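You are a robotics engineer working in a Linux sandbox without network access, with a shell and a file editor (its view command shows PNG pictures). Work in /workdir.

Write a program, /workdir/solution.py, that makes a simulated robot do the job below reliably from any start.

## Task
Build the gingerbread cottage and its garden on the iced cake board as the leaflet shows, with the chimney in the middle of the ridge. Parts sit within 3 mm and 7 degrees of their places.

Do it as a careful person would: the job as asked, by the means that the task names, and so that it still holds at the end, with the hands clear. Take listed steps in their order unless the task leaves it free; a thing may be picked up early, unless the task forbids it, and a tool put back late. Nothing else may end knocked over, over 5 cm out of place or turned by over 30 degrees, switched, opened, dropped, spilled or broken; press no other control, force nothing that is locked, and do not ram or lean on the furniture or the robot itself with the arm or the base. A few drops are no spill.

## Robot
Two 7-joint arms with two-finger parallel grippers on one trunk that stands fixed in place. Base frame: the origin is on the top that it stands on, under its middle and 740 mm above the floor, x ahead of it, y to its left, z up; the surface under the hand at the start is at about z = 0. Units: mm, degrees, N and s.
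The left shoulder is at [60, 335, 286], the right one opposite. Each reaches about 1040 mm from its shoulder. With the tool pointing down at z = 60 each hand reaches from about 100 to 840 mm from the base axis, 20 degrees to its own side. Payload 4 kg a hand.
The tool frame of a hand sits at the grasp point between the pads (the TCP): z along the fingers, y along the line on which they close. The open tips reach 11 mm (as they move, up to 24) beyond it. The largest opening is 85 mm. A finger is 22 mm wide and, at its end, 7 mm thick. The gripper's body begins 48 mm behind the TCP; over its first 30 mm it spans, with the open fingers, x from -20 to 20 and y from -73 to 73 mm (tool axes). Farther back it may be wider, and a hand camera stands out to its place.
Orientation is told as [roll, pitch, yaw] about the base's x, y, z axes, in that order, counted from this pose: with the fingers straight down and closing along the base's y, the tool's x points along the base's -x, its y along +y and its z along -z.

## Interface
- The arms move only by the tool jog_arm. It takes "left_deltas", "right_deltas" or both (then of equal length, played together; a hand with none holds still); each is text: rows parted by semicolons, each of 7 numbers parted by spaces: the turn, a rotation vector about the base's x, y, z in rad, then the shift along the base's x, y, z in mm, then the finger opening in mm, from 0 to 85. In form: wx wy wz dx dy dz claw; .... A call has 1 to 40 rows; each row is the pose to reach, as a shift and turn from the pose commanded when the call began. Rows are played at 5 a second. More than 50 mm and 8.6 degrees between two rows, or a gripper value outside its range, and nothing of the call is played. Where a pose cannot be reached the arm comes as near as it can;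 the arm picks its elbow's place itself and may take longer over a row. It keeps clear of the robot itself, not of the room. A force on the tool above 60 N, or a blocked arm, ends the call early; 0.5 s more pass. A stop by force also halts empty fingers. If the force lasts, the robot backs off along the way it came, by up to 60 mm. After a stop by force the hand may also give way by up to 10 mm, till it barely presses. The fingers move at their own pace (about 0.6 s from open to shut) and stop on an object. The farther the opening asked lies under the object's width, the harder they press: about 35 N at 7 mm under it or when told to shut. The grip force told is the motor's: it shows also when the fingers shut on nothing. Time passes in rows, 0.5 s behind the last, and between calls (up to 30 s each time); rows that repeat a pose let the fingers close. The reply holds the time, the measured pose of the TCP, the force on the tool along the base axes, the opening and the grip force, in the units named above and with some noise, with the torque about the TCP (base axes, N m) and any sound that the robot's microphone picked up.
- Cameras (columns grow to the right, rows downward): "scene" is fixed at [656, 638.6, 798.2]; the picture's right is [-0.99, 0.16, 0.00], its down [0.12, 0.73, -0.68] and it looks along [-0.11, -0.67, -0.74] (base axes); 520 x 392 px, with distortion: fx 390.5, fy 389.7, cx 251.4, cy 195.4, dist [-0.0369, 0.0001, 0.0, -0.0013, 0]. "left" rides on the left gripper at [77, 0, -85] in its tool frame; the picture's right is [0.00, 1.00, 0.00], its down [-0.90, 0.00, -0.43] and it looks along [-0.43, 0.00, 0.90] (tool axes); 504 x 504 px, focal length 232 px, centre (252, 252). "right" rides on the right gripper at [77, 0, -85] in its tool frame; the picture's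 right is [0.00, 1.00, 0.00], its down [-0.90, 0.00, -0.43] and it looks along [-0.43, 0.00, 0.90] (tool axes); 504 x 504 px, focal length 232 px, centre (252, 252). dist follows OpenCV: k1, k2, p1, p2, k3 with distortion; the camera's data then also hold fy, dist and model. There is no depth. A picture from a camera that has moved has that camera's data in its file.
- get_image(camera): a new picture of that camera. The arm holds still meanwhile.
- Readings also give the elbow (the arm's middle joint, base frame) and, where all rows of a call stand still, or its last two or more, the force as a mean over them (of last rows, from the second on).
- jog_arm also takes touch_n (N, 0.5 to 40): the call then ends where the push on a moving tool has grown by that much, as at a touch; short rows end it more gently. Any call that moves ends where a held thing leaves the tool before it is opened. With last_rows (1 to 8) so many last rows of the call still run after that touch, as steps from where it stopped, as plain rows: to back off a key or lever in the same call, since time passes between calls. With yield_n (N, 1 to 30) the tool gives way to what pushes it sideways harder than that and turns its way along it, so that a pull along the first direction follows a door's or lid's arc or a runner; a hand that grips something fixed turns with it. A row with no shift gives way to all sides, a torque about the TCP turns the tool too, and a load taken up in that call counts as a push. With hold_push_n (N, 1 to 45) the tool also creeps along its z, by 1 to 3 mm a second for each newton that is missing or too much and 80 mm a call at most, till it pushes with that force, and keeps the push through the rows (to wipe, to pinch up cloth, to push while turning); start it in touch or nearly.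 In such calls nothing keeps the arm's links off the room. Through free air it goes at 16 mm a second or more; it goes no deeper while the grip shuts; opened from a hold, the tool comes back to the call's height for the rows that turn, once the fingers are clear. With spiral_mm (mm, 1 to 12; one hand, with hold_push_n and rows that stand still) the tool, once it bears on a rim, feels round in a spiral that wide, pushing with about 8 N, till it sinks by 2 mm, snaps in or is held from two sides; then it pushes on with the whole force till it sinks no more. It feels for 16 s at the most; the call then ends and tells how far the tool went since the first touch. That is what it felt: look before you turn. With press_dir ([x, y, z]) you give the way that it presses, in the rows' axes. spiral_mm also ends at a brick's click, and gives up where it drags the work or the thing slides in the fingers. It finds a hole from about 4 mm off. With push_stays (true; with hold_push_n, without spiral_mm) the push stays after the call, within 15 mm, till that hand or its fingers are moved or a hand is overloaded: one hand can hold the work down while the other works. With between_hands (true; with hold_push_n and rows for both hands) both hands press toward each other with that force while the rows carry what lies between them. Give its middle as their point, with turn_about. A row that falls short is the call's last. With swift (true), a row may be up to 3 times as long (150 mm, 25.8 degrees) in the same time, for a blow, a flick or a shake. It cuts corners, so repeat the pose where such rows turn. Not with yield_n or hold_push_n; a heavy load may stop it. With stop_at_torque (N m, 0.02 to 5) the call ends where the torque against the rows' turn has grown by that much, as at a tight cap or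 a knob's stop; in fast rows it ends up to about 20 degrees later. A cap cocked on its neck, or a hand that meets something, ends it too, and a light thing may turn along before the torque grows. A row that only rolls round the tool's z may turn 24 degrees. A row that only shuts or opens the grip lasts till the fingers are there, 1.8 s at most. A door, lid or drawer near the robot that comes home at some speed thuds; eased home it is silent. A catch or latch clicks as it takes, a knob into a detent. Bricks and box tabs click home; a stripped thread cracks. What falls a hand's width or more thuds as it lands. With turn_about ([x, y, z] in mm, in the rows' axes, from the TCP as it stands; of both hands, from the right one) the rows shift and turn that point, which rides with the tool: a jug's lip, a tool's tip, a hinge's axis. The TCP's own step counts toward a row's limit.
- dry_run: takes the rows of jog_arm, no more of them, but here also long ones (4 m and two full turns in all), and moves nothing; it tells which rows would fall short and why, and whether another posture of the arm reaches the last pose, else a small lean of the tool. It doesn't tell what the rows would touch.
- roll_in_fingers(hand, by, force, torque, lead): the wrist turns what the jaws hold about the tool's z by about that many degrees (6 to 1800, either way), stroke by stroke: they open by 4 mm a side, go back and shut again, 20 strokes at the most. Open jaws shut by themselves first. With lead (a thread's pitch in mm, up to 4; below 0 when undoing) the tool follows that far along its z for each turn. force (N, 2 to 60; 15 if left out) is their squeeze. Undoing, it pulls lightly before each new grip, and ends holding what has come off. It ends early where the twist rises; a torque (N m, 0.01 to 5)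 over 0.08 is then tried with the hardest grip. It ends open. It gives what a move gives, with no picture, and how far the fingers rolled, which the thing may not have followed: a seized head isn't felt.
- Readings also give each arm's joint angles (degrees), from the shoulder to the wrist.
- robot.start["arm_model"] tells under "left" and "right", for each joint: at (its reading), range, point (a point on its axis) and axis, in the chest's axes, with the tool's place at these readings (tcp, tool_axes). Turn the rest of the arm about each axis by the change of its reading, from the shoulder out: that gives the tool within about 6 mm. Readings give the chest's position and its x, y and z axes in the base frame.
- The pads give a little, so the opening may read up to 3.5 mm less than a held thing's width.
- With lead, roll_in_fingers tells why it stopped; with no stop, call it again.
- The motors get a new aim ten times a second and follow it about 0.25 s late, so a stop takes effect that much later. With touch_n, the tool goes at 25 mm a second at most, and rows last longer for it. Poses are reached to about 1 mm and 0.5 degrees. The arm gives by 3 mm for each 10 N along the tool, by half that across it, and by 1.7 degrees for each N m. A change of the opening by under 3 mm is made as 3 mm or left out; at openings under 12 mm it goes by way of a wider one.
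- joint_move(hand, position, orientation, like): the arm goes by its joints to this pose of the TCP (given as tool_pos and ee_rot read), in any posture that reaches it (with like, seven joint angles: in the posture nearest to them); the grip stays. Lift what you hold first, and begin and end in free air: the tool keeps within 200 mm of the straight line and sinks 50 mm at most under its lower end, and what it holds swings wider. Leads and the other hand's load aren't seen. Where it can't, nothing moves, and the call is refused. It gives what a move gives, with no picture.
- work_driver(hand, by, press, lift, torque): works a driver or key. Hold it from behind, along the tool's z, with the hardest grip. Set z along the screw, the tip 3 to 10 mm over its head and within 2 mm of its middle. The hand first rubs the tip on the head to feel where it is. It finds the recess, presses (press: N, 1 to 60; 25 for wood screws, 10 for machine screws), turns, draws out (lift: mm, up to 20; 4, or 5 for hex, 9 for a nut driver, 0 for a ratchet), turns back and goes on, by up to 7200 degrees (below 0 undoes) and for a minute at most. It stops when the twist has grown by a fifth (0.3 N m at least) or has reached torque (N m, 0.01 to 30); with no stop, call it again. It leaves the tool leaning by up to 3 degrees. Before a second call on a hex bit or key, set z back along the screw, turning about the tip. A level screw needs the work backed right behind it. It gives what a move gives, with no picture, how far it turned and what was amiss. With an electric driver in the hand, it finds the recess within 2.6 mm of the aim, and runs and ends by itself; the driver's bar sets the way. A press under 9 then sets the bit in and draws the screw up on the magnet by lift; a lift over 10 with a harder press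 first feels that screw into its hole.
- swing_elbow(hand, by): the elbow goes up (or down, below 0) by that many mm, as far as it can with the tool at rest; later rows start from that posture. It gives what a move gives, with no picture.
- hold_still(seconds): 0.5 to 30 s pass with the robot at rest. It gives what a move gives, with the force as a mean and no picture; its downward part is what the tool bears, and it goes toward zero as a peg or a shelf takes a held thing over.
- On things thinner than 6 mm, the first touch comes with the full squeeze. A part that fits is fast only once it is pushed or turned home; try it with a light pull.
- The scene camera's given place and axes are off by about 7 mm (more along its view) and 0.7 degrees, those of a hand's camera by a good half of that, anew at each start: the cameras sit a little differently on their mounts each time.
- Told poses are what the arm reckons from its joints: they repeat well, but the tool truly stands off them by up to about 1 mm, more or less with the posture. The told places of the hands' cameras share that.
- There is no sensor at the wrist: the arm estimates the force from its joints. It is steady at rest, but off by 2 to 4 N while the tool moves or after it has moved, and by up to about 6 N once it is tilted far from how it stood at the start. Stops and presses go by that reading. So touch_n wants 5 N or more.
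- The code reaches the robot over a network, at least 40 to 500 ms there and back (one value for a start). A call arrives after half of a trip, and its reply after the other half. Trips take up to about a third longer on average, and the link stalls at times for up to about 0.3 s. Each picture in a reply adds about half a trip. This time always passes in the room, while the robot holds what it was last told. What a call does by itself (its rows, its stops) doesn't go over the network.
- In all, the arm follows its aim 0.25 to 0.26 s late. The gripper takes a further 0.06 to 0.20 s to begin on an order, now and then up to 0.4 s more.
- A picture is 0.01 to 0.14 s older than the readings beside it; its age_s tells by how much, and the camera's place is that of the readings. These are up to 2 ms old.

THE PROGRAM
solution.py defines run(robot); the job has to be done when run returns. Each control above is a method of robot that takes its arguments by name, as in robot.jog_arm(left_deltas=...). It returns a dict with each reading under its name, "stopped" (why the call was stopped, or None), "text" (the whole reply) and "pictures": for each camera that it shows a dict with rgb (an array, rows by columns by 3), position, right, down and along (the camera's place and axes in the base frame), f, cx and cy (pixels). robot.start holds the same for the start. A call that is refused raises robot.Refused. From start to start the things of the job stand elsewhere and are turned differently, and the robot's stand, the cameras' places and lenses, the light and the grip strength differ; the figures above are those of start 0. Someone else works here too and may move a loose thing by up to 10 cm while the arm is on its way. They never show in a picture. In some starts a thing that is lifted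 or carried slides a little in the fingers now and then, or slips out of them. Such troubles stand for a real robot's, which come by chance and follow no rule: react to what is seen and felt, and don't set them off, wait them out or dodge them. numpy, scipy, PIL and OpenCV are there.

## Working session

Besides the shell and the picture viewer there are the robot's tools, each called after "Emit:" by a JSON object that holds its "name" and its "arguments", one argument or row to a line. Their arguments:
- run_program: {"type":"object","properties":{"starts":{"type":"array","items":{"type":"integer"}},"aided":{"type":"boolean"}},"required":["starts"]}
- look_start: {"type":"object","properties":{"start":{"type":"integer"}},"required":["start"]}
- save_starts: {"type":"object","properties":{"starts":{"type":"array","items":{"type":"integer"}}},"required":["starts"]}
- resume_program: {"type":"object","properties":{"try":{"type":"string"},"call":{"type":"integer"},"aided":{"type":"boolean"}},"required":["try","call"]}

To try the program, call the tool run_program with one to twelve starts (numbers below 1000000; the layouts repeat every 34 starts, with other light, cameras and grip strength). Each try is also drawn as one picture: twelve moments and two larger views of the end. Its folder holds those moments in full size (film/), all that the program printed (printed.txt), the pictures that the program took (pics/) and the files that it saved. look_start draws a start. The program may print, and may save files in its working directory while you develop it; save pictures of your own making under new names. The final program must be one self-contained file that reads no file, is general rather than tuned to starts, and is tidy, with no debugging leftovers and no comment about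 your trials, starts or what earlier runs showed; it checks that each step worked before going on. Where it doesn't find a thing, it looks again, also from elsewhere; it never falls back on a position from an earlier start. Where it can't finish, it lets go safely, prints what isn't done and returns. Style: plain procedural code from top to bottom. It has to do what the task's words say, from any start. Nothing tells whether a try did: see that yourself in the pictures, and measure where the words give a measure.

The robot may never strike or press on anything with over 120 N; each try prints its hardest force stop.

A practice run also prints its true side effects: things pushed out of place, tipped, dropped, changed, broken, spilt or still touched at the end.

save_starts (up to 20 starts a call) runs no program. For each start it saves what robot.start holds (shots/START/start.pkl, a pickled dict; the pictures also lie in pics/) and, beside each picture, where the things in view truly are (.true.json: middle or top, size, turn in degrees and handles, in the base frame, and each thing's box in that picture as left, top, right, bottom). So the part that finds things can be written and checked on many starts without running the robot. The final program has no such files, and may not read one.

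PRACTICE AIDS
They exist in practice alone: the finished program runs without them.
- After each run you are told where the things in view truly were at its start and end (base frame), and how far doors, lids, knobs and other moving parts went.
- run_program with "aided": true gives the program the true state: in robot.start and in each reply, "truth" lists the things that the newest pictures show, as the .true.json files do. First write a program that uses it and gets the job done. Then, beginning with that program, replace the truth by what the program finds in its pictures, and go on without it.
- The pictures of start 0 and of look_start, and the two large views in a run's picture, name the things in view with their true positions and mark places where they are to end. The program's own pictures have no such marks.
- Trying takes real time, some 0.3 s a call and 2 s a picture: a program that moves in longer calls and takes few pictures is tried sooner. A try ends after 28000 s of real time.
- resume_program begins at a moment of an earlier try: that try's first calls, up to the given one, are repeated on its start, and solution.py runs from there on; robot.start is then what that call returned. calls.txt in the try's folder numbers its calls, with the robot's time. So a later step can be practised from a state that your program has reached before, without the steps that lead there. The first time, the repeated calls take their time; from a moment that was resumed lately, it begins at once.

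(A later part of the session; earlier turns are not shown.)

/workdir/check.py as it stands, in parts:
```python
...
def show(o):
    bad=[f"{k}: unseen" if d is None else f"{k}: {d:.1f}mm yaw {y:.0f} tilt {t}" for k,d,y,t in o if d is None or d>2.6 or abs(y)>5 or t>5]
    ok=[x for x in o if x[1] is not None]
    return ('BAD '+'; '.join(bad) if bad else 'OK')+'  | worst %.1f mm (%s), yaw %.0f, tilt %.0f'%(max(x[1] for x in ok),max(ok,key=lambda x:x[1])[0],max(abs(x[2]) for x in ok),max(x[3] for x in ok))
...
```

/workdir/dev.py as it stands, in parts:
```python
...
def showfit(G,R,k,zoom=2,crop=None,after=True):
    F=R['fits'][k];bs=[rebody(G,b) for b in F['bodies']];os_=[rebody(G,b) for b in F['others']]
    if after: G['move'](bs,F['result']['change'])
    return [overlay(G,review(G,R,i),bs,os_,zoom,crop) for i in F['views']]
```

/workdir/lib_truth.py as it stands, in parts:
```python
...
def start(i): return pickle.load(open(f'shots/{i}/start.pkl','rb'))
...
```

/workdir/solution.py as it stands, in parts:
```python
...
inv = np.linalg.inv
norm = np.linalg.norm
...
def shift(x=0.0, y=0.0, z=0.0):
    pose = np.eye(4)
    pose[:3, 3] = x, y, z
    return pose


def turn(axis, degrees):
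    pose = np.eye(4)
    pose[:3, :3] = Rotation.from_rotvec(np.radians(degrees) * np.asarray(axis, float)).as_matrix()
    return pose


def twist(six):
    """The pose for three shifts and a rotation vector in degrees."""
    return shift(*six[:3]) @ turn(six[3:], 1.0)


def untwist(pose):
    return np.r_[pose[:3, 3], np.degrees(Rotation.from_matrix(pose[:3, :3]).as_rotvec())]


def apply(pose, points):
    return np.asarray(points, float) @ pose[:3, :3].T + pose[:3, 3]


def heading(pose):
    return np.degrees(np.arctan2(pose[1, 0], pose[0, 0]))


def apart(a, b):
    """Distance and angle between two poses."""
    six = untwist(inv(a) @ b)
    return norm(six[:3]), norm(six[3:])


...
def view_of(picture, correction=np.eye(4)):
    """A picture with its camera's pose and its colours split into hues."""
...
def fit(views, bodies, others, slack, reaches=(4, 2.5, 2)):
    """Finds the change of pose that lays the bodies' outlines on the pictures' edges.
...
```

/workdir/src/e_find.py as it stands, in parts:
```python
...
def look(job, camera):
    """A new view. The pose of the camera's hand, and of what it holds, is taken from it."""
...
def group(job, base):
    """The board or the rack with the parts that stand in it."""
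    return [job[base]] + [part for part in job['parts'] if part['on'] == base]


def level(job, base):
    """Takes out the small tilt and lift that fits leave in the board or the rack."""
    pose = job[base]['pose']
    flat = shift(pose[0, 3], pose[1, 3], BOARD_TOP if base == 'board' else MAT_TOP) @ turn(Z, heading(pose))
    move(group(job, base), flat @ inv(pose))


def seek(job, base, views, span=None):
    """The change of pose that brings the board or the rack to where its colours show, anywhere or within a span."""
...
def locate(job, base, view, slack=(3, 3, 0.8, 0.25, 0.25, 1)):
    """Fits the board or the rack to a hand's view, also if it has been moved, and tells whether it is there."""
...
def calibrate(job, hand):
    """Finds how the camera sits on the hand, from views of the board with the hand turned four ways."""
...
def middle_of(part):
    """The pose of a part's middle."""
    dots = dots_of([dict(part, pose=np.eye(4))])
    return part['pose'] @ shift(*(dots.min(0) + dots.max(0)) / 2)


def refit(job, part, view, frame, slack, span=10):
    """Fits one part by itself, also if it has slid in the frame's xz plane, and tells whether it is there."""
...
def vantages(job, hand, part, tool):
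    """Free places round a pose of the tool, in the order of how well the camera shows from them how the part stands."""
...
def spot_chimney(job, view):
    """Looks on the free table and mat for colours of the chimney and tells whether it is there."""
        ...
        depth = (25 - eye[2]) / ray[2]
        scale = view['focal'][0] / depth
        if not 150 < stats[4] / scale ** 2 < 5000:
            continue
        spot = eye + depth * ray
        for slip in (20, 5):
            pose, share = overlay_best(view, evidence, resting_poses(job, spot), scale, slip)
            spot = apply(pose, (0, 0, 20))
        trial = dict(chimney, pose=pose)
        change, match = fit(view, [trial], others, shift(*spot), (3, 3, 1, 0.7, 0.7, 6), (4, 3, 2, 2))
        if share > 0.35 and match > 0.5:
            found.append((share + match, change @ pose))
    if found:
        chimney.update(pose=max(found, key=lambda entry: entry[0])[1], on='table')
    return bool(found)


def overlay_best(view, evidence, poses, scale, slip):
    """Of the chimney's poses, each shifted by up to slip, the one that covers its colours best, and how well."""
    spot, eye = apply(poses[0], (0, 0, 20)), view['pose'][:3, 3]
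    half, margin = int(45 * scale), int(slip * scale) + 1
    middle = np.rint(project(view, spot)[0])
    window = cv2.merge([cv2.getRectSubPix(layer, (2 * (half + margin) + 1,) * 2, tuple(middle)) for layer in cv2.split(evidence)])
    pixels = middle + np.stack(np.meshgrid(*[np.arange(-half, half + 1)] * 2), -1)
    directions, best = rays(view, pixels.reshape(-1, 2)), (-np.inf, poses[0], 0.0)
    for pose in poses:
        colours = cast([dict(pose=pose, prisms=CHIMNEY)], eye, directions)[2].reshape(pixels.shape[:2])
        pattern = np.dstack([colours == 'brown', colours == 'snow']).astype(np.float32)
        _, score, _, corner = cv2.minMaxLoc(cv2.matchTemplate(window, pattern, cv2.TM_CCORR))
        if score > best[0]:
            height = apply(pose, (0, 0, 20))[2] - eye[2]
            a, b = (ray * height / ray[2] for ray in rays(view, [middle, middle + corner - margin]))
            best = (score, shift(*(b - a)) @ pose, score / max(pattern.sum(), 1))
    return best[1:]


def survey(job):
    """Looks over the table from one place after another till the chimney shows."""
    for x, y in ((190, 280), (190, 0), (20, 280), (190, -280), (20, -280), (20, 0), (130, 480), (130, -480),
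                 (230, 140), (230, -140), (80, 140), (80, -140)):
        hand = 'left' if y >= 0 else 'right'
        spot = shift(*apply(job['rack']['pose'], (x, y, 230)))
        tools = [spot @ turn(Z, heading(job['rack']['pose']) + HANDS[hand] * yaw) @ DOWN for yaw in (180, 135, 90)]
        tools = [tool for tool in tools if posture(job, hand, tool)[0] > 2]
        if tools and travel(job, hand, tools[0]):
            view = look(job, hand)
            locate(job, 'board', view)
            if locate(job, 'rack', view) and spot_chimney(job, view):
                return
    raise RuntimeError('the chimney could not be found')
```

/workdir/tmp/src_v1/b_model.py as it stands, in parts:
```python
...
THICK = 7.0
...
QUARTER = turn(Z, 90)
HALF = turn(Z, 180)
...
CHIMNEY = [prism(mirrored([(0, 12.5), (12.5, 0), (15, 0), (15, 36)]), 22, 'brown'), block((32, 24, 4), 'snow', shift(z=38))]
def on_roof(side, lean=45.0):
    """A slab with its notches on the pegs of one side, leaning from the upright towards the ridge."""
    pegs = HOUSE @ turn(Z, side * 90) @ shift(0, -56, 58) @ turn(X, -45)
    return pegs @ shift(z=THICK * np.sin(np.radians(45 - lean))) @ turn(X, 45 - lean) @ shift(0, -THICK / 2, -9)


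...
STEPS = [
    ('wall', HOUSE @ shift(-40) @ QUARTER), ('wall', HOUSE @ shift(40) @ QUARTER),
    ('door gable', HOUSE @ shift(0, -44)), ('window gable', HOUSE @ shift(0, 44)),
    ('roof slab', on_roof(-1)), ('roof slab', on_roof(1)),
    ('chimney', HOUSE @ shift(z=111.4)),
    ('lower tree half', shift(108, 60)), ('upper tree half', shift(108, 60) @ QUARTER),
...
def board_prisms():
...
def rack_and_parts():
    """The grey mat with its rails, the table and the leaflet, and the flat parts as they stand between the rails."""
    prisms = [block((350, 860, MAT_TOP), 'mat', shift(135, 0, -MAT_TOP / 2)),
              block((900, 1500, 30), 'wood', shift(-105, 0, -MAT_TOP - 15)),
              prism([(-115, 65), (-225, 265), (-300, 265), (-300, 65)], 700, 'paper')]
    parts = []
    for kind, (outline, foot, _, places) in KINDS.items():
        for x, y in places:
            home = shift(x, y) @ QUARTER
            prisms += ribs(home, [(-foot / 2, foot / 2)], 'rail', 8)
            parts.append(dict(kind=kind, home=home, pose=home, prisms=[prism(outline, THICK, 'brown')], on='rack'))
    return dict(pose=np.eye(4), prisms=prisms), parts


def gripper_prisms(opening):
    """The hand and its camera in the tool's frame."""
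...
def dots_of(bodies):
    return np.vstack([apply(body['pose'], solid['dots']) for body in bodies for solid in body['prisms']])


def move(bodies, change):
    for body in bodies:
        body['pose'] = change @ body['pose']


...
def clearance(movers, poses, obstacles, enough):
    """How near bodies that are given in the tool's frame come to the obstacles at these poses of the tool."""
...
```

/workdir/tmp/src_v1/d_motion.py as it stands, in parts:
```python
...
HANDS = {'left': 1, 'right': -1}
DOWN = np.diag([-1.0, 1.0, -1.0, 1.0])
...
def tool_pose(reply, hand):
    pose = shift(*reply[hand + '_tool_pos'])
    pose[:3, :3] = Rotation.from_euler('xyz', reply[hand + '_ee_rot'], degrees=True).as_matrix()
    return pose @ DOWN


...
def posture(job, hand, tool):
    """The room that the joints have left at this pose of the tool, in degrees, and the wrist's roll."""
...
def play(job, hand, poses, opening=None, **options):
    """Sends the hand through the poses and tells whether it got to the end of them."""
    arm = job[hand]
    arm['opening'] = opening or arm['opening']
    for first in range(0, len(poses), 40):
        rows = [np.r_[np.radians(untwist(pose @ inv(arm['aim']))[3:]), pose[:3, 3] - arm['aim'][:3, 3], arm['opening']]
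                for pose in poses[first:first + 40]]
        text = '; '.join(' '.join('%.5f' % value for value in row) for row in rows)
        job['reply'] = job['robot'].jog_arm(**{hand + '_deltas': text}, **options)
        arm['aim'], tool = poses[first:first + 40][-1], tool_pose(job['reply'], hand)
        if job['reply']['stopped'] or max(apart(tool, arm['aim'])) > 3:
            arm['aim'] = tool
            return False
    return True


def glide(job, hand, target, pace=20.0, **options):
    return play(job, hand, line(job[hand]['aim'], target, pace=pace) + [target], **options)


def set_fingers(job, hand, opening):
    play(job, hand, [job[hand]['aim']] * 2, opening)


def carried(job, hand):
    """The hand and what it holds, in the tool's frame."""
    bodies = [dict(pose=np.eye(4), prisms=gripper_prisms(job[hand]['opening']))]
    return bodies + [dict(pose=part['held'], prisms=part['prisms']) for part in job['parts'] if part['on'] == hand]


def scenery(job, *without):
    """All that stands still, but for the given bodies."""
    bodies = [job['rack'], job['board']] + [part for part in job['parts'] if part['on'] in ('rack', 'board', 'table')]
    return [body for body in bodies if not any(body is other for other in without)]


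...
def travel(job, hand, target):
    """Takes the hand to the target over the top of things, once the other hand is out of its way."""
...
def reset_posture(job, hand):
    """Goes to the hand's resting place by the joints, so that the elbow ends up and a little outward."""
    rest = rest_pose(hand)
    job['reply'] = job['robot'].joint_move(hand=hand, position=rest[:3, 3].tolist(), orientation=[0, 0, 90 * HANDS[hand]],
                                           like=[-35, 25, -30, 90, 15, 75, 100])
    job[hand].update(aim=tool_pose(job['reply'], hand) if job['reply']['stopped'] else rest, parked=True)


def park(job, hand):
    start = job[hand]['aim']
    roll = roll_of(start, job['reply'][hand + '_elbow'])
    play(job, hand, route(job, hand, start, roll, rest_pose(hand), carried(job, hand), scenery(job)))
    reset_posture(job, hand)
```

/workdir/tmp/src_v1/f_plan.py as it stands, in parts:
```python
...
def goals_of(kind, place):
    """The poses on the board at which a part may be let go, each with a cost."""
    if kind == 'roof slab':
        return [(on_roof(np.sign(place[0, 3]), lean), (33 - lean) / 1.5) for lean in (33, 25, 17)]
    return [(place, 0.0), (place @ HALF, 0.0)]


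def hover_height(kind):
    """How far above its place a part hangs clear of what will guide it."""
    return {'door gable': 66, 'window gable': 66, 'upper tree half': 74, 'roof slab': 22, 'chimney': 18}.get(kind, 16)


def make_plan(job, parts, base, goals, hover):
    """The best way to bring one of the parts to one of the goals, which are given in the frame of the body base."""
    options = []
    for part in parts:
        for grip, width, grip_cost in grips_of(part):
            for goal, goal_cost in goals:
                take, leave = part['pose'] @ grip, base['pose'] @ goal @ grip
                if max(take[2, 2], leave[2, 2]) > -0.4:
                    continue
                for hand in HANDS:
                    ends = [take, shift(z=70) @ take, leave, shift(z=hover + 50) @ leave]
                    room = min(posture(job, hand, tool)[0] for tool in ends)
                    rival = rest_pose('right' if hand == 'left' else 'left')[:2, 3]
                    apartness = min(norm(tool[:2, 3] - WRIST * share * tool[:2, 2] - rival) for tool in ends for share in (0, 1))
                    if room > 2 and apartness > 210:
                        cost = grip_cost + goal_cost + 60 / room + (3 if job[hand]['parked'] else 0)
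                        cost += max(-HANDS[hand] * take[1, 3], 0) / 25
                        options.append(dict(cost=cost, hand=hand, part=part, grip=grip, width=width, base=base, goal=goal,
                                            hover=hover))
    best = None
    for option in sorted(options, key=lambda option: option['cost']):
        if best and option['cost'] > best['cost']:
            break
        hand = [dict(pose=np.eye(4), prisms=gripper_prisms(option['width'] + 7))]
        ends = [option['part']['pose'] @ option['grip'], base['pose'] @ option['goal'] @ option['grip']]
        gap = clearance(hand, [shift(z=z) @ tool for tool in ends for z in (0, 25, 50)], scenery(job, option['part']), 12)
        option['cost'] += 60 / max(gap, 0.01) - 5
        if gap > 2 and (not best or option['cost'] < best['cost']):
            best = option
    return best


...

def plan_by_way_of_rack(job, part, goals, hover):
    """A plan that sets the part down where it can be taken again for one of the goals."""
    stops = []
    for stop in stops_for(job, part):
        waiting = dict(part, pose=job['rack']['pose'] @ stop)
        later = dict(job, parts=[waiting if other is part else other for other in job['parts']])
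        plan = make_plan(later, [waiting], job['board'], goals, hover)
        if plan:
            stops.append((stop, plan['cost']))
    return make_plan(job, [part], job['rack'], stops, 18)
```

View /workdir/tmp/a.png

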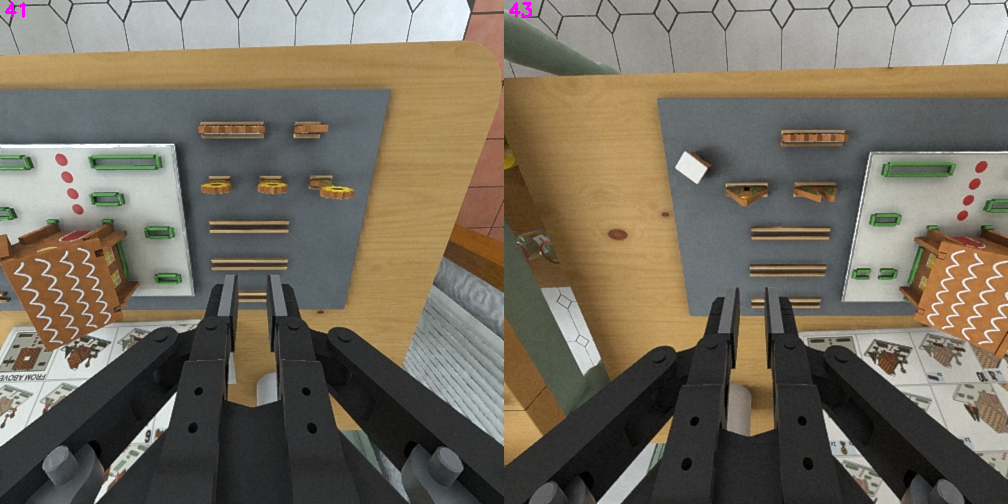

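```bash
cd /workdir && python3 - <<'E'
s=open('src/e_find.py').read()
old=s[s.index("        trial = dict(chimney, pose=pose)\n"):s.index("def overlay_best")]
new='''        if share > 0.55:
            change, match = fit(view, [dict(chimney, pose=pose)], others, shift(*spot), (3, 3, 1, 0.7, 0.7, 6), (4, 3, 2, 2))
            found += [(share + match, change @ pose)] if share + match > 1.35 else []
    if found:
        pose = max(found, key=lambda entry: entry[0])[1]
        chimney['pose'] = min((pose, pose @ HALF), key=lambda alike: apart(alike, chimney['pose'])[1])
    return bool(found)


'''
s=s.replace(old,new)
old=s[s.index("def survey(job):"):]
new='''def survey(job):
    """Looks over the table from one place after another till two views show the chimney at the same spot."""
    chimney = job['chimney']
    for x, y in ((190, 280), (190, 0), (20, 280), (190, -280), (20, -280), (20, 0), (130, 480), (130, -480),
                 (230, 140), (230, -140), (80, 140), (80, -140)) * 2:
        hand = 'left' if y >= 0 else 'right'
        spot = shift(*apply(job['rack']['pose'], (x, y, 230)))
        tools = [spot @ turn(Z, heading(job['rack']['pose']) + HANDS[hand] * yaw) @ DOWN for yaw in (180, 135, 90)]
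        for tool in [tool for tool in tools if posture(job, hand, tool)[0] > 2][:1]:
            sightings = []
            for aside in (0, 50):
                travel(job, hand, shift(y=aside * HANDS[hand], z=-aside / 2) @ tool)
                view = look(job, hand)
                locate(job, 'board', view)
                if not locate(job, 'rack', view) or not spot_chimney(job, view):
                    break
                sightings.append(middle_of(chimney))
            if len(sightings) == 2 and apart(*sightings)[0] < 8:
                chimney['on'] = 'table'
                return
    raise RuntimeError('the chimney could not be found')
'''
s=s.replace(old,new)
open('src/e_find.py','w').write(s)

s=open('src/d_motion.py').read()
s=s.replace("max(apart(tool, arm['aim'])) > 3:","max(apart(tool, arm['aim'])) > 4:")
s=s.replace('''def carried(job, hand):
    """The hand and what it holds, in the tool's frame."""
    bodies = [dict(pose=np.eye(4), prisms=gripper_prisms(job[hand]['opening']))]
    return bodies + [dict(pose=part['held'], prisms=part['prisms']) for part in job['parts'] if part['on'] == hand]
''','''def held_by(job, hand):
    return [part for part in job['parts'] if part['on'] == hand]


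def carried(job, hand):
    """The hand and what it holds, in the tool's frame."""
    bodies = [dict(pose=np.eye(4), prisms=gripper_prisms(job[hand]['opening']))]
    return bodies + [dict(pose=part['held'], prisms=part['prisms']) for part in held_by(job, hand)]
''')
open('src/d_motion.py','w').write(s)

s=open('src/f_plan.py').read()
old=s[s.index("def hover_height(kind):"):s.index("def make_plan")]
new='''def heights_of(kind):
    """How far above its place a part hangs clear, and at which heights it has just entered what guides it."""
    if 'gable' in kind:
        return 66, 50, 21
    return {'upper tree half': (74, 58, 25), 'roof slab': (22, 6), 'chimney': (18,)}.get(kind, (16,))


'''
s=s.replace(old,new)
s=s.replace("def make_plan(job, parts, base, goals, hover):","def make_plan(job, parts, base, goals, heights):")
s=s.replace('"""The best way to bring one of the parts to one of the goals, which are given in the frame of the body base."""','"""The best way to bring one of the parts to one of the goals, which are given on the board or in the rack."""')
s=s.replace("base['pose'] @ goal @ grip","job[base]['pose'] @ goal @ grip").replace("shift(z=hover + 50)","shift(z=heights[0] + 50)")
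s=s.replace("hover=hover))","heights=heights))").replace("base['pose'] @ option['goal']","job[base]['pose'] @ option['goal']")
s=s.replace("def plan_by_way_of_rack(job, part, goals, hover):","def plan_by_way_of_rack(job, part, goals, heights):")
s=s.replace("make_plan(later, [waiting], job['board'], goals, hover)","make_plan(later, [waiting], 'board', goals, heights)")
s=s.replace("make_plan(job, [part], job['rack'], stops, 18)","make_plan(job, [part], 'rack', stops, (18,))")
open('src/f_plan.py','w').write(s)
E
cat > src/g_task.py <<'E'


# ---------------------------------------------------------------- taking and placing

def top_of(body):
    return dots_of([body])[:, 2].max()


def examine(job, hand, part, spot):
    """Looks at a resting part from a spot and tells whether it is there."""
    travel(job, hand, spot)
    view = look(job, hand)
    if part['on'] == 'table':
        locate(job, 'rack', view)
        return spot_chimney(job, view)
    slack = (2, 1, 0.3, 1.5, 0.5, 0.7) if part['on'] == 'rack' else (1.5, 1, 1.5, 3, 1, 1)
    return locate(job, part['on'], view) and refit(job, part, view, part['pose'], slack)


def squeeze(job, hand, width):
    """Shuts the fingers just enough for a light hold, for gingerbread breaks under a full one."""
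    for under in (0.5, 0.55, 0.6, 0.65, 0.7, 0.7, 0.75) if width == THICK else (0.3, 0.6, 0.9, 1.2, 1.5, 1.8, 2.2, 2.6):
        set_fingers(job, hand, width - under)
        if job['reply'][hand + '_grasp_force'] > 2.2:
            return True
        set_fingers(job, hand, width + 7)
    return False


def take(job, plan):
    """Looks at the part from close by, grips it and lifts it, and tells whether that worked."""
    hand, part, grip = plan['hand'], plan['part'], plan['grip']
    job[hand]['opening'] = plan['width'] + 7
    planned = middle_of(part)
    rise = shift(z=top_of(part) + 50 - (part['pose'] @ grip)[2, 3])
    if not any(examine(job, hand, part, spot) for spot in vantages(job, hand, part, rise @ part['pose'] @ grip)[:3]):
        part['on'] = 'lost'
        return False
    if max(apart(planned, middle_of(part))) > 5 or not travel(job, hand, rise @ part['pose'] @ grip):
        return False
    if not glide(job, hand, part['pose'] @ grip, touch_n=10) or not squeeze(job, hand, plan['width']):
        glide(job, hand, rise @ job[hand]['aim'])
        return False
    view = look(job, hand)
    if part['on'] != 'table':
        locate(job, part['on'], view)
    if part['on'] != 'board':
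        part['rest'] = inv(job['rack']['pose']) @ part['pose']
    error = untwist(inv(part['pose'] @ grip) @ job[hand]['aim']) * (1, 0, 1, 0, 1, 0)
    part.update(on=hand, held=inv(grip @ twist(error)))
    plan['taken'] = part['held']
    glide(job, hand, shift(z=20) @ job[hand]['aim'], pace=8)
    return True


def holds(job, hand):
    return job['reply'][hand + '_grasp_force'] > 0.8


def watch(job, plan):
    """Finds the held part and the base below it in one view, and tells whether both are there."""
    hand, part = plan['hand'], plan['part']
    view = look(job, hand)
    tool = job[hand]['aim']
    between_pads = tool @ shift(z=10) @ turn(Y, np.degrees(np.arctan2(-tool[2, 0], -tool[2, 2])))
    located = locate(job, plan['base'], view)
    seen = refit(job, part, view, between_pads, (0.7, 0.7, 0.7, 2, 0.4, 0.7))
    part['held'] = inv(tool) @ part['pose']
    if located and roofing(plan):
        for gable in gables_of(job):
            refit(job, gable, view, gable['pose'] @ shift(z=30), (0.4, 0.6, 0.2, 0.6, 0.2, 0.6), 3)
    return located and seen


def roofing(plan):
    return plan['part']['kind'] == 'roof slab' and plan['base'] == 'board'


def gables_of(job):
    return [part for part in job['parts'] if 'gable' in part['kind']]


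def seat_of(job, plan):
    """Where the held part is to be let go. A slab follows the gables' pegs, a little to one side after each miss."""
    seat = job[plan['base']]['pose'] @ plan['goal']
    if not roofing(plan):
        return seat
    pegs = [min(apply(inv(seat) @ gable['pose'], [(-61, 0, 58), (61, 0, 58)]), key=norm) for gable in gables_of(job)]
    return seat @ shift(np.mean(pegs, axis=0)[0] + (0, 1, -1, 0, 2, -2)[plan['part']['misses'] % 6])


def hover(job, plan):
    """Brings the held part over its seat and tells whether it hangs there steadily."""
    hand, part = plan['hand'], plan['part']
    above = shift(z=plan['heights'][0])
    for _ in range(5):
        travel(job, hand, above @ seat_of(job, plan) @ inv(part['held']))
        if not holds(job, hand):
            return False
        if watch(job, plan) and max(apart(above @ seat_of(job, plan), part['pose'])) < 3:
            return True
    return False


def slid(plan):
    """Whether the part has moved too far in the fingers to be set in precisely."""
    x, _, z, _, tip, _ = abs(untwist(inv(plan['taken']) @ plan['part']['held']))
    return x > 4 or z > 9 or tip > 3


def lower(job, plan):
    """Lowers the held part by stages and tells whether it went home without being pushed off its way."""
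    hand, part = plan['hand'], plan['part']
    seat = inv(job[plan['base']]['pose']) @ seat_of(job, plan)
    foot = [(x, 0, 0) for x in dots_of([dict(part, pose=np.eye(4))])[:, 0].max() * np.array([-0.8, 0.8])]
    tool = job[plan['base']]['pose'] @ seat @ inv(part['held'])
    glide(job, hand, shift(z=plan['heights'][0]) @ tool)
    for height in plan['heights'][1:] + (0.8 if roofing(plan) else 0.2,):
        before = part['held']
        glide(job, hand, shift(z=height) @ tool, pace=5, touch_n=9)
        if not holds(job, hand):
            return False
        watch(job, plan)
        pushed = norm(apply(part['held'], foot) - apply(before, foot), axis=1).max()
        off = norm(apply(part['pose'], foot) - apply(shift(z=height) @ job[plan['base']]['pose'] @ seat, foot), axis=1).max()
        if off > 3 or roofing(plan) and pushed > 1.8:
            part['misses'] += 1
            glide(job, hand, shift(z=plan['heights'][0] + 5 - height) @ job[hand]['aim'], pace=8)
            return False
    return True


def let_go(job, plan):
    """Opens the fingers and draws them off upward. A slab is first let down on to the gables."""
    hand, part = plan['hand'], plan['part']
    loose = part['kind'] == 'chimney' and plan['base'] == 'rack'
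    part.update(on='table' if loose else plan['base'], pose=job[plan['base']]['pose'] @ plan['goal'])
    if roofing(plan):
        side = np.sign(plan['goal'][0, 3])
        edge = (0, THICK / 2, 88)
        sink = apply(job['board']['pose'] @ on_roof(side, 35), edge) - apply(part['pose'], edge)
        opening = 14 + max(norm(sink) / 4 - 1, 0)
        set_fingers(job, hand, opening)
        back = shift(*(-part['pose'][:3, 1] * (opening - THICK) / 2 + sink + 6 * part['pose'][:3, 2]))
        glide(job, hand, back @ job[hand]['aim'], pace=4)
        glide(job, hand, shift(*(25 * part['pose'][:3, 2])) @ job[hand]['aim'], pace=4)
        part['pose'] = job['board']['pose'] @ on_roof(side)
    else:
        set_fingers(job, hand, plan['width'] + 7)
    tips = job[hand]['aim'][2, 3] - 30
    glide(job, hand, shift(z=max(top_of(part) + 15 - tips, 15)) @ job[hand]['aim'], pace=10)


def put(job, plan):
    """Sets the held part in and tells whether that worked. If not, the part goes back to where it rested."""
    hand, part = plan['hand'], plan['part']
    for _ in range(3):
        if not hover(job, plan) or slid(plan):
            break
        if lower(job, plan):
            let_go(job, plan)
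            return True
    if holds(job, hand):
        set_back(job, plan)
    else:
        part['on'] = 'lost'
        set_fingers(job, hand, plan['width'] + 7)
    return False


def set_back(job, plan):
    hand, part = plan['hand'], plan['part']

    def room(goal):
        tool = job['rack']['pose'] @ goal @ inv(part['held'])
        return min(posture(job, hand, tool)[0], clearance(carried(job, hand)[:1], [tool], scenery(job), 12))

    plan = dict(plan, base='rack', heights=(18,), goal=max((part['rest'], part['rest'] @ HALF), key=room))
    hover(job, plan)
    if not lower(job, plan):
        hover(job, plan)
        glide(job, hand, seat_of(job, plan) @ inv(part['held']), pace=5, touch_n=9)
    let_go(job, plan)


def stands_at(job, part, place):
    errors = [apart(middle_of(part), middle_of(dict(part, pose=job['board']['pose'] @ place @ flip))) for flip in (np.eye(4), HALF)]
    return any(gap < 2.5 and angle < 5 for gap, angle in errors)


def inspect(job, plan, place):
    """Tells whether the part that was let go stands at its place."""
    hand, part = plan['hand'], plan['part']
    return any(examine(job, hand, part, spot) and stands_at(job, part, place) for spot in vantages(job, hand, part, job[hand]['aim'])[:3])


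# ---------------------------------------------------------------- the job

def start_job(robot):
    rack, parts = rack_and_parts()
    chimney = dict(kind='chimney', pose=shift(z=-500), prisms=CHIMNEY, on='lost', misses=0)
    job = dict(robot=robot, reply=robot.start, rack=rack, parts=parts + [chimney], chimney=chimney, shoulder={},
               board=dict(pose=np.eye(4), prisms=board_prisms()))
    for hand in HANDS:
        tool, lens = tool_pose(robot.start, hand), view_of(robot.start['pictures'][hand])
        job[hand] = dict(aim=tool, opening=14.0, parked=False, lens=lens, mount=inv(tool) @ lens['told'], correction=np.eye(4))
        job['shoulder'][hand] = np.add(robot.start['chest position'], robot.start['arm_model'][hand]['point'][1])
    return job


def find_things(job):
    """Finds the board, the rack and the chimney, and how the cameras sit on the hands."""
    views = [view_of(picture) for picture in job['robot'].start['pictures'].values()]
    for hand in HANDS:
        reset_posture(job, hand)
    views.append(look(job, 'scene'))
    for base in ('board', 'rack'):
        level(job, base)
        move(group(job, base), seek(job, base, views))
    for hand in ('right', 'left'):
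        calibrate(job, hand)
    travel(job, 'left', job['rack']['pose'] @ shift(130, 200, 200) @ QUARTER @ DOWN)
    move(group(job, 'rack'), seek(job, 'rack', [look(job, 'left')], 30))
    survey(job)


def build(job, kind, place):
    """Does one step of the leaflet, with new tries where it fails."""
    parts = [part for part in job['parts'] if part['kind'] == kind and part['on'] != 'board']
    goals, heights = goals_of(kind, place), heights_of(kind)
    for _ in range(10):
        if kind == 'chimney' and parts[0]['on'] == 'lost':
            survey(job)
        if any(part['on'] == 'lost' for part in parts):
            break
        plan = make_plan(job, parts, 'board', goals, heights) or plan_by_way_of_rack(job, parts[0], goals, heights)
        if not plan:
            break
        parts = [plan['part']]
        if take(job, plan) and put(job, plan) and plan['base'] == 'board' and inspect(job, plan, place):
            return
    raise RuntimeError('the %s is not in its place' % kind)


def run(robot):
    job = start_job(robot)
    try:
        find_things(job)
        for kind, place in STEPS:
            build(job, kind, place)
    except (RuntimeError, robot.Refused) as trouble:
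        print('Not done:', trouble)
    for hand in HANDS:
        park(job, hand)
E
sed -i "s/prisms=\[prism(outline, THICK, 'brown')\], on='rack'))/prisms=[prism(outline, THICK, 'brown')], on='rack', misses=0))/" src/b_model.py
cat > src/z_dev.py <<'E'


# ================================================================ DEV HARNESS
import pickle, time, traceback, sys
LOG = open('log.txt', 'w')
REC = dict(views=[], fits=[], truth=[], calls=[])
DEV = dict(job=None, calls=0, t0=time.time())
np.set_printoptions(precision=2, suppress=True, linewidth=200)
def say(*a):
    print(DEV['calls'], *a, file=LOG, flush=True)
def nm(b):
    return b.get('kind') or ('board' if b['prisms'] is DEV['job']['board']['prisms'] else 'rack')
def true_of(part):
    T = [t for t in DEV.get('truth', []) if part['kind'].split()[-1] in t['name'] and part['kind'].split()[0] in t['name']]
    c = middle_of(part)[:3, 3]
    if not T: return 'unseen'
    t = min(T, key=lambda t: norm(t['centre'] - c))
    e = (t['centre'] - c) @ part['pose'][:3, :3]
    return 'true-est %s yaw %.0f tilt %s' % (e.round(1), (t['yaw'] - heading(part['pose']) + 90) % 180 - 90, t['tilt'])
class Proxy:
    def __init__(s, r): s.r = r; s.start = r.start; s.Refused = r.Refused
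    def __getattr__(s, n):
        def f(**k):
            DEV['calls'] += 1
            try: r = getattr(s.r, n)(**k)
            except s.r.Refused as e:
                say('REFUSED', n, e); raise
            REC['calls'].append((DEV['calls'], n, {a: b for a, b in r.items() if a not in ('pictures', 'truth', 'text')}))
            if 'truth' in r:
                DEV['truth'] = r['truth']; REC['truth'].append((DEV['calls'], r['truth']))
            if r.get('stopped'): say('  STOPPED', n, r['stopped'], r.get('left_force'), r.get('right_force'))
            if r.get('heard'): say('  HEARD', r['heard'])
            if n == 'jog_arm':
                for h in HANDS:
                    j = r[h + '_joint angles']
                    if h + '_deltas' in k and (j[1] < 6 or max(abs(j[0]), abs(j[2]), abs(j[4]), abs(j[6])) > 170 or abs(j[5]) > 115): say('  JOINTS', h, j)
                    if h + '_deltas' in k and DEV['job'] and any(p['on'] == h for p in DEV['job']['parts']) and r[h + '_grasp_force'] < 1.5: say('  LOWGRIP', r[h + '_grasp_force'], r[h + '_finger_gap'])
            return r
        return f
def hook(name, show):
    f = globals()[name]
    def g(*a, **k):
        r = f(*a, **k); show(r, *a, **k); return r
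    globals()[name] = g
def slim(b): return {k: v for k, v in b.items() if k != 'prisms'} | dict(name=nm(b))
def on_look(v, job, cam):
    v['id'] = len(REC['views'])
    REC['views'].append(dict(call=DEV['calls'], cam=cam, view={k: x for k, x in v.items() if k not in ('hues', 'hands')}, tools={h: job[h]['aim'] for h in HANDS},
        gaps={h: job['reply'][h + '_finger_gap'] for h in HANDS}, bodies=[slim(b) for b in [job['rack'], job['board']] + job['parts']], truth=DEV.get('truth')))
def on_fit(r, view, bodies, others, frame, slack, reaches=None):
    REC['fits'].append(dict(view=view.get('id'), bodies=[slim(b) for b in bodies], others=[slim(b) for b in others], frame=frame, slack=slack, reaches=reaches, change=r[0], match=r[1]))
    b = bodies[0]
    say('  fit', len(REC['fits']) - 1, 'v', view.get('id'), nm(b), 'm %.2f' % r[1], untwist(inv(frame) @ r[0] @ frame), true_of(dict(b, pose=r[0] @ b['pose'])) if 'kind' in b else '')
def on_plan(r, job, parts, base, goals, heights):
    if job is DEV['job']: say('PLAN', parts[0]['kind'], r and (r['hand'], base, 'tilt %.0f w %s cost %.0f' % (np.degrees(np.arccos(-r['grip'][2, 2])), r['width'], r['cost'])), 't', job['reply']['t'], 'real %.0f' % (time.time() - DEV['t0']))
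def on_watch(r, job, plan):
    p = plan['part']
    say('  watch', r, 'slid', untwist(inv(plan['taken']) @ p['held']), 'off', untwist(inv(seat_of(job, plan)) @ p['pose']), 'aside %.1f' % (inv(job[plan['base']]['pose'] @ plan['goal']) @ seat_of(job, plan))[0, 3], true_of(p), 'F', job['reply'][plan['hand'] + '_grasp_force'])
def on_stands(r, job, part, place):
    e = [untwist(inv(middle_of(dict(part, pose=job['board']['pose'] @ place @ f))) @ middle_of(part)) for f in (np.eye(4), HALF)]
    say('  stands', r, min(e, key=norm), true_of(part))
hook('start_job', lambda j, r: DEV.update(job=j))
hook('look', on_look); hook('fit', on_fit); hook('make_plan', on_plan); hook('watch', on_watch); hook('stands_at', on_stands)
hook('scan', lambda r, v, p, o, f, s: r[1] > 2 and say('  SCAN', p['kind'], 'gain %.1f' % r[1], untwist(inv(f) @ r[0] @ f)[[0, 2, 4]]))
hook('search', lambda r, *a, **k: say('  SEARCH', r[:2, 3], round(heading(r))))
hook('calibrate', lambda r, job, h: say('CALIB', h, untwist(job[h]['correction'])))
hook('spot_chimney', lambda r, job, v: say('  spot', 'yes' if r else 'no', middle_of(job['chimney'])[:3, 3], true_of(job['chimney']) if r else ''))
hook('squeeze', lambda r, job, h, w: say('  squeeze', r, round(job[h]['opening'], 2), job['reply'][h + '_finger_gap'], job['reply'][h + '_grasp_force']))
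for _n in ('take', 'put', 'hover', 'lower', 'inspect', 'set_back'):
    hook(_n, lambda r, *a, _n=_n: say(' ' + _n.upper(), r))
real_run = run
def run(robot):
    try: real_run(Proxy(robot))
    except Exception: say(traceback.format_exc())
    finally:
        say('END real %.0f' % (time.time() - DEV['t0']))
        for c in ('scene', 'left', 'right'):
            r = robot.get_image(camera=c)
            if 'truth' in r: REC['truth'].append((-1, r['truth']))
        pickle.dump(REC, open('rec.pkl', 'wb'))
E
python3 - <<'E'
s=open('/workdir/dev.py').read()
s=s.replace("G['move'](bs,F['result']['change'])","G['move'](bs,F['change'])").replace("for i in F['views']]","for i in [F['view']]]")
open('/workdir/dev.py','w').write(s)
s=open('/workdir/brief.py').read()
s=s.replace("r' m ([\\d.]+) n (\\d+)'","r' m ([\\d.]+) '").replace("|NOTE'","|NOTE|SCAN|SET_BACK'")
open('/workdir/brief.py','w').write(s)
E
./build.sh; python3 -m pyflakes solution.py 2>&1 | head; cat tmp/sf.py; cat tmp/t_plan.py
```

```text
1206 solution.py
python3.13: No module named pyflakes
import sys;sys.path.insert(0,'/workdir')
from dev import *;from show import montage
G=load();R=recload(sys.argv[1]);ks=eval(sys.argv[2]);z=int(sys.argv[3]) if len(sys.argv)>3 else 2
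crop=eval(sys.argv[4]) if len(sys.argv)>4 else None
cols=int(sys.argv[5]) if len(sys.argv)>5 else 2
montage([im for k in ks for im in showfit(G,R,k,z,crop)],min(cols,len(ks)),'/workdir/tmp/a.png')
import sys,time;sys.path.insert(0,'.')
from dev import *
globals().update(load())
from lib_truth import *
def truejob(i):
    s=start(i);T=truth(i);g=lambda n:[t for t in T if n in t['name']][0]
    b=g('cake');a=np.array(g('door')['centre'][:2]);w=np.array(g('window')['centre'][:2]);v=w-a
    B=shift(*b['centre'][:2],23)@turn(Z,b['yaw']);R=shift(*(a+w)/2,9)@turn(Z,np.degrees(np.arctan2(v[1],v[0]))-90)
    rack,parts=rack_and_parts();move([rack]+parts,R)
    c=g('chim')
    return dict(rack=rack,parts=parts,board=dict(pose=B,prisms=board_prisms()),shoulder={h:np.array([60,335*k,286.]) for h,k in HANDS.items()},left=dict(parked=True),right=dict(parked=True)),c
if __name__=='__main__':
  for i in eval(sys.argv[1]):
    job,c=truejob(i);out=[];t=time.time()
    P=shift(*c['centre'])@turn(Z,c['yaw'])@(turn(Y,90) if c['tilt']>45 else np.eye(4))@shift(z=-20)
    job['parts'].append(dict(kind='chimney',pose=P,prisms=CHIMNEY,on='table'))
    for kind,place in STEPS:
        cand=[p for p in job['parts'] if p['kind']==kind and p['on']!='board']
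        pl=make_plan(job,cand,job['board'],goals_of(kind,place),hover_height(kind))
        if pl is None:
            pl=plan_by_way_of_rack(job,cand[0],goals_of(kind,place),hover_height(kind))
            if pl:
                out.append(f"[{pl['hand'][0]}{np.degrees(np.arccos(-pl['grip'][2,2])):.0f} {pl['goal'][:2,3]}]");cand[0]['pose']=job['rack']['pose']@pl['goal']
                pl=make_plan(job,cand,job['board'],goals_of(kind,place),hover_height(kind))
        if pl is None: out.append('NONE');p=cand[0]
        else:
            p=pl['part'];tl=np.degrees(np.arccos(-pl['grip'][2,2]));ln=np.degrees(np.arccos(pl['goal'][2,2]))
            out.append(f"{pl['hand'][0]}{tl:.0f}"+(f"/{ln:.0f}" if ln>1 else '')+(f'w{pl["width"]}' if pl['width']>7 else '')+f":{pl['cost']:.0f}")
            for h in HANDS:job[h]['parked']=h!=pl['hand']
        p['on']='board';p['pose']=job['board']['pose']@place
    print(i,c['tilt'],' '.join(out[6:]),round(time.time()-t))
```

Emit:
{"name": "run_program", "arguments": {
  "starts": [1,8],
  "aided": true
}}

```text
start 1: the program ran to its end; ended at 845 s after 395 calls; force stops 0; side effects: none; picture: runs/014_start1/film.png
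truly, at the start (base frame, mm): iced cake board middle [494.0, -87.0, 20.0], turned 2.0 degrees; gingerbread side wall middle [509.0, -306.0, 38.0], turned 91.0 degrees; gingerbread side wall middle [501.0, 184.0, 38.0], turned 91.0 degrees; gingerbread door gable middle [379.0, -308.0, 66.0], turned 91.0 degrees; gingerbread window gable middle [371.0, 182.0, 66.0], turned 91.0 degrees; gingerbread roof slab middle [444.0, -307.0, 53.0], turned 91.0 degrees; gingerbread roof slab middle [436.0, 183.0, 53.0], turned 91.0 degrees; gingerbread lower tree half middle [567.0, 155.0, 42.0], turned 91.0 degrees; gingerbread upper tree half middle [565.0, 250.0, 52.0], turned 91.0 degrees; gingerbread tall sunflower middle [575.0, -405.0, 56.0], turned 91.0 degrees; gingerbread short sunflower middle [574.0, -335.0, 41.0], turned 91.0 degrees; gingerbread short sunflower middle [573.0, -265.0, 41.0], turned 91.0 degrees; gingerbread cat middle [640.0, -379.0, 36.0], turned 91.0 degrees; gingerbread fence middle [638.0, -284.0, 25.0], turned 91.0 degrees; gingerbread fence middle [631.0, 166.0, 25.0], turned 91.0 degrees; gingerbread chimney middle [502.0, 75.0, 29.0], turned -156.0 degrees
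truly, at the end (base frame, mm): iced cake board middle [494.0, -87.0, 20.0], turned 2.0 degrees; gingerbread side wall middle [532.0, -42.0, 52.0], turned 92.0 degrees; gingerbread side wall middle [452.0, -43.0, 52.0], turned 92.0 degrees; gingerbread door gable middle [494.0, -86.0, 80.0], turned 1.0 degrees; gingerbread window gable middle [490.0, 2.0, 80.0], turned 0.0 degrees; gingerbread roof slab middle [526.0, -44.0, 108.0], turned 93.0 degrees; gingerbread roof slab middle [458.0, -42.0, 108.0], turned -87.0 degrees; gingerbread lower tree half middle [600.0, -23.0, 56.0], turned -178.0 degrees; gingerbread upper tree half middle [600.0, -24.0, 66.0], turned 92.0 degrees; gingerbread tall sunflower middle [379.0, -11.0, 70.0], turned -177.0 degrees; gingerbread short sunflower middle [382.0, -91.0, 55.0], turned 3.0 degrees; gingerbread short sunflower middle [607.0, -114.0, 55.0], turned 2.0 degrees; gingerbread cat middle [448.0, -139.0, 50.0], turned 2.0 degrees; gingerbread fence middle [413.0, -188.0, 39.0], turned 2.0 degrees; gingerbread fence middle [582.0, -183.0, 39.0], turned -178.0 degrees; gingerbread chimney middle [492.0, -40.0, 155.0], turned -177.0 degrees

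start 8: the program ran to its end; ended at 608 s after 239 calls; force stops 0; side effects: none; picture: runs/014_start8/film.png
truly, at the start (base frame, mm): iced cake board middle [456.0, 21.0, 20.0], turned 44.0 degrees; gingerbread side wall middle [282.0, -151.0, 38.0], turned 44.0 degrees; gingerbread side wall middle [637.0, 186.0, 38.0], turned 44.0 degrees; gingerbread door gable middle [192.0, -57.0, 66.0], turned 44.0 degrees; gingerbread window gable middle [548.0, 281.0, 66.0], turned 44.0 degrees; gingerbread roof slab middle [237.0, -104.0, 53.0], turned 44.0 degrees; gingerbread roof slab middle [592.0, 233.0, 53.0], turned 44.0 degrees; gingerbread lower tree half middle [660.0, 118.0, 42.0], turned 44.0 degrees; gingerbread upper tree half middle [729.0, 184.0, 52.0], turned 44.0 degrees; gingerbread tall sunflower middle [254.0, -267.0, 56.0], turned 44.0 degrees; gingerbread short sunflower middle [305.0, -219.0, 41.0], turned 44.0 degrees; gingerbread short sunflower middle [356.0, -171.0, 41.0], turned 44.0 degrees; gingerbread cat middle [317.0, -297.0, 36.0], turned 44.0 degrees; gingerbread fence middle [386.0, -232.0, 25.0], turned 44.0 degrees; gingerbread fence middle [712.0, 78.0, 25.0], turned 44.0 degrees; gingerbread chimney middle [498.0, 338.0, 16.0], turned 139.0 degrees
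truly, at the end (base frame, mm): iced cake board middle [456.0, 21.0, 20.0], turned 44.0 degrees; gingerbread side wall middle [454.0, 81.0, 52.0], turned 133.0 degrees; gingerbread side wall middle [396.0, 26.0, 52.0], turned -47.0 degrees; gingerbread door gable middle [454.0, 21.0, 80.0], turned 44.0 degrees; gingerbread window gable middle [394.0, 86.0, 80.0], turned 43.0 degrees; gingerbread roof slab middle [448.0, 78.0, 108.0], turned 133.0 degrees; gingerbread roof slab middle [400.0, 30.0, 108.0], turned -47.0 degrees; gingerbread lower tree half middle [660.0, 118.0, 42.0], turned 44.0 degrees; gingerbread upper tree half middle [729.0, 184.0, 52.0], turned 44.0 degrees; gingerbread tall sunflower middle [254.0, -267.0, 56.0], turned 44.0 degrees; gingerbread short sunflower middle [305.0, -219.0, 41.0], turned 44.0 degrees; gingerbread short sunflower middle [356.0, -171.0, 41.0], turned 44.0 degrees; gingerbread cat middle [317.0, -297.0, 36.0], turned 44.0 degrees; gingerbread fence middle [386.0, -232.0, 25.0], turned 44.0 degrees; gingerbread fence middle [712.0, 78.0, 25.0], turned 44.0 degrees; gingerbread chimney middle [498.0, 338.0, 16.0], turned 139.0 degrees
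Not done: the roof slab is not in its place
```

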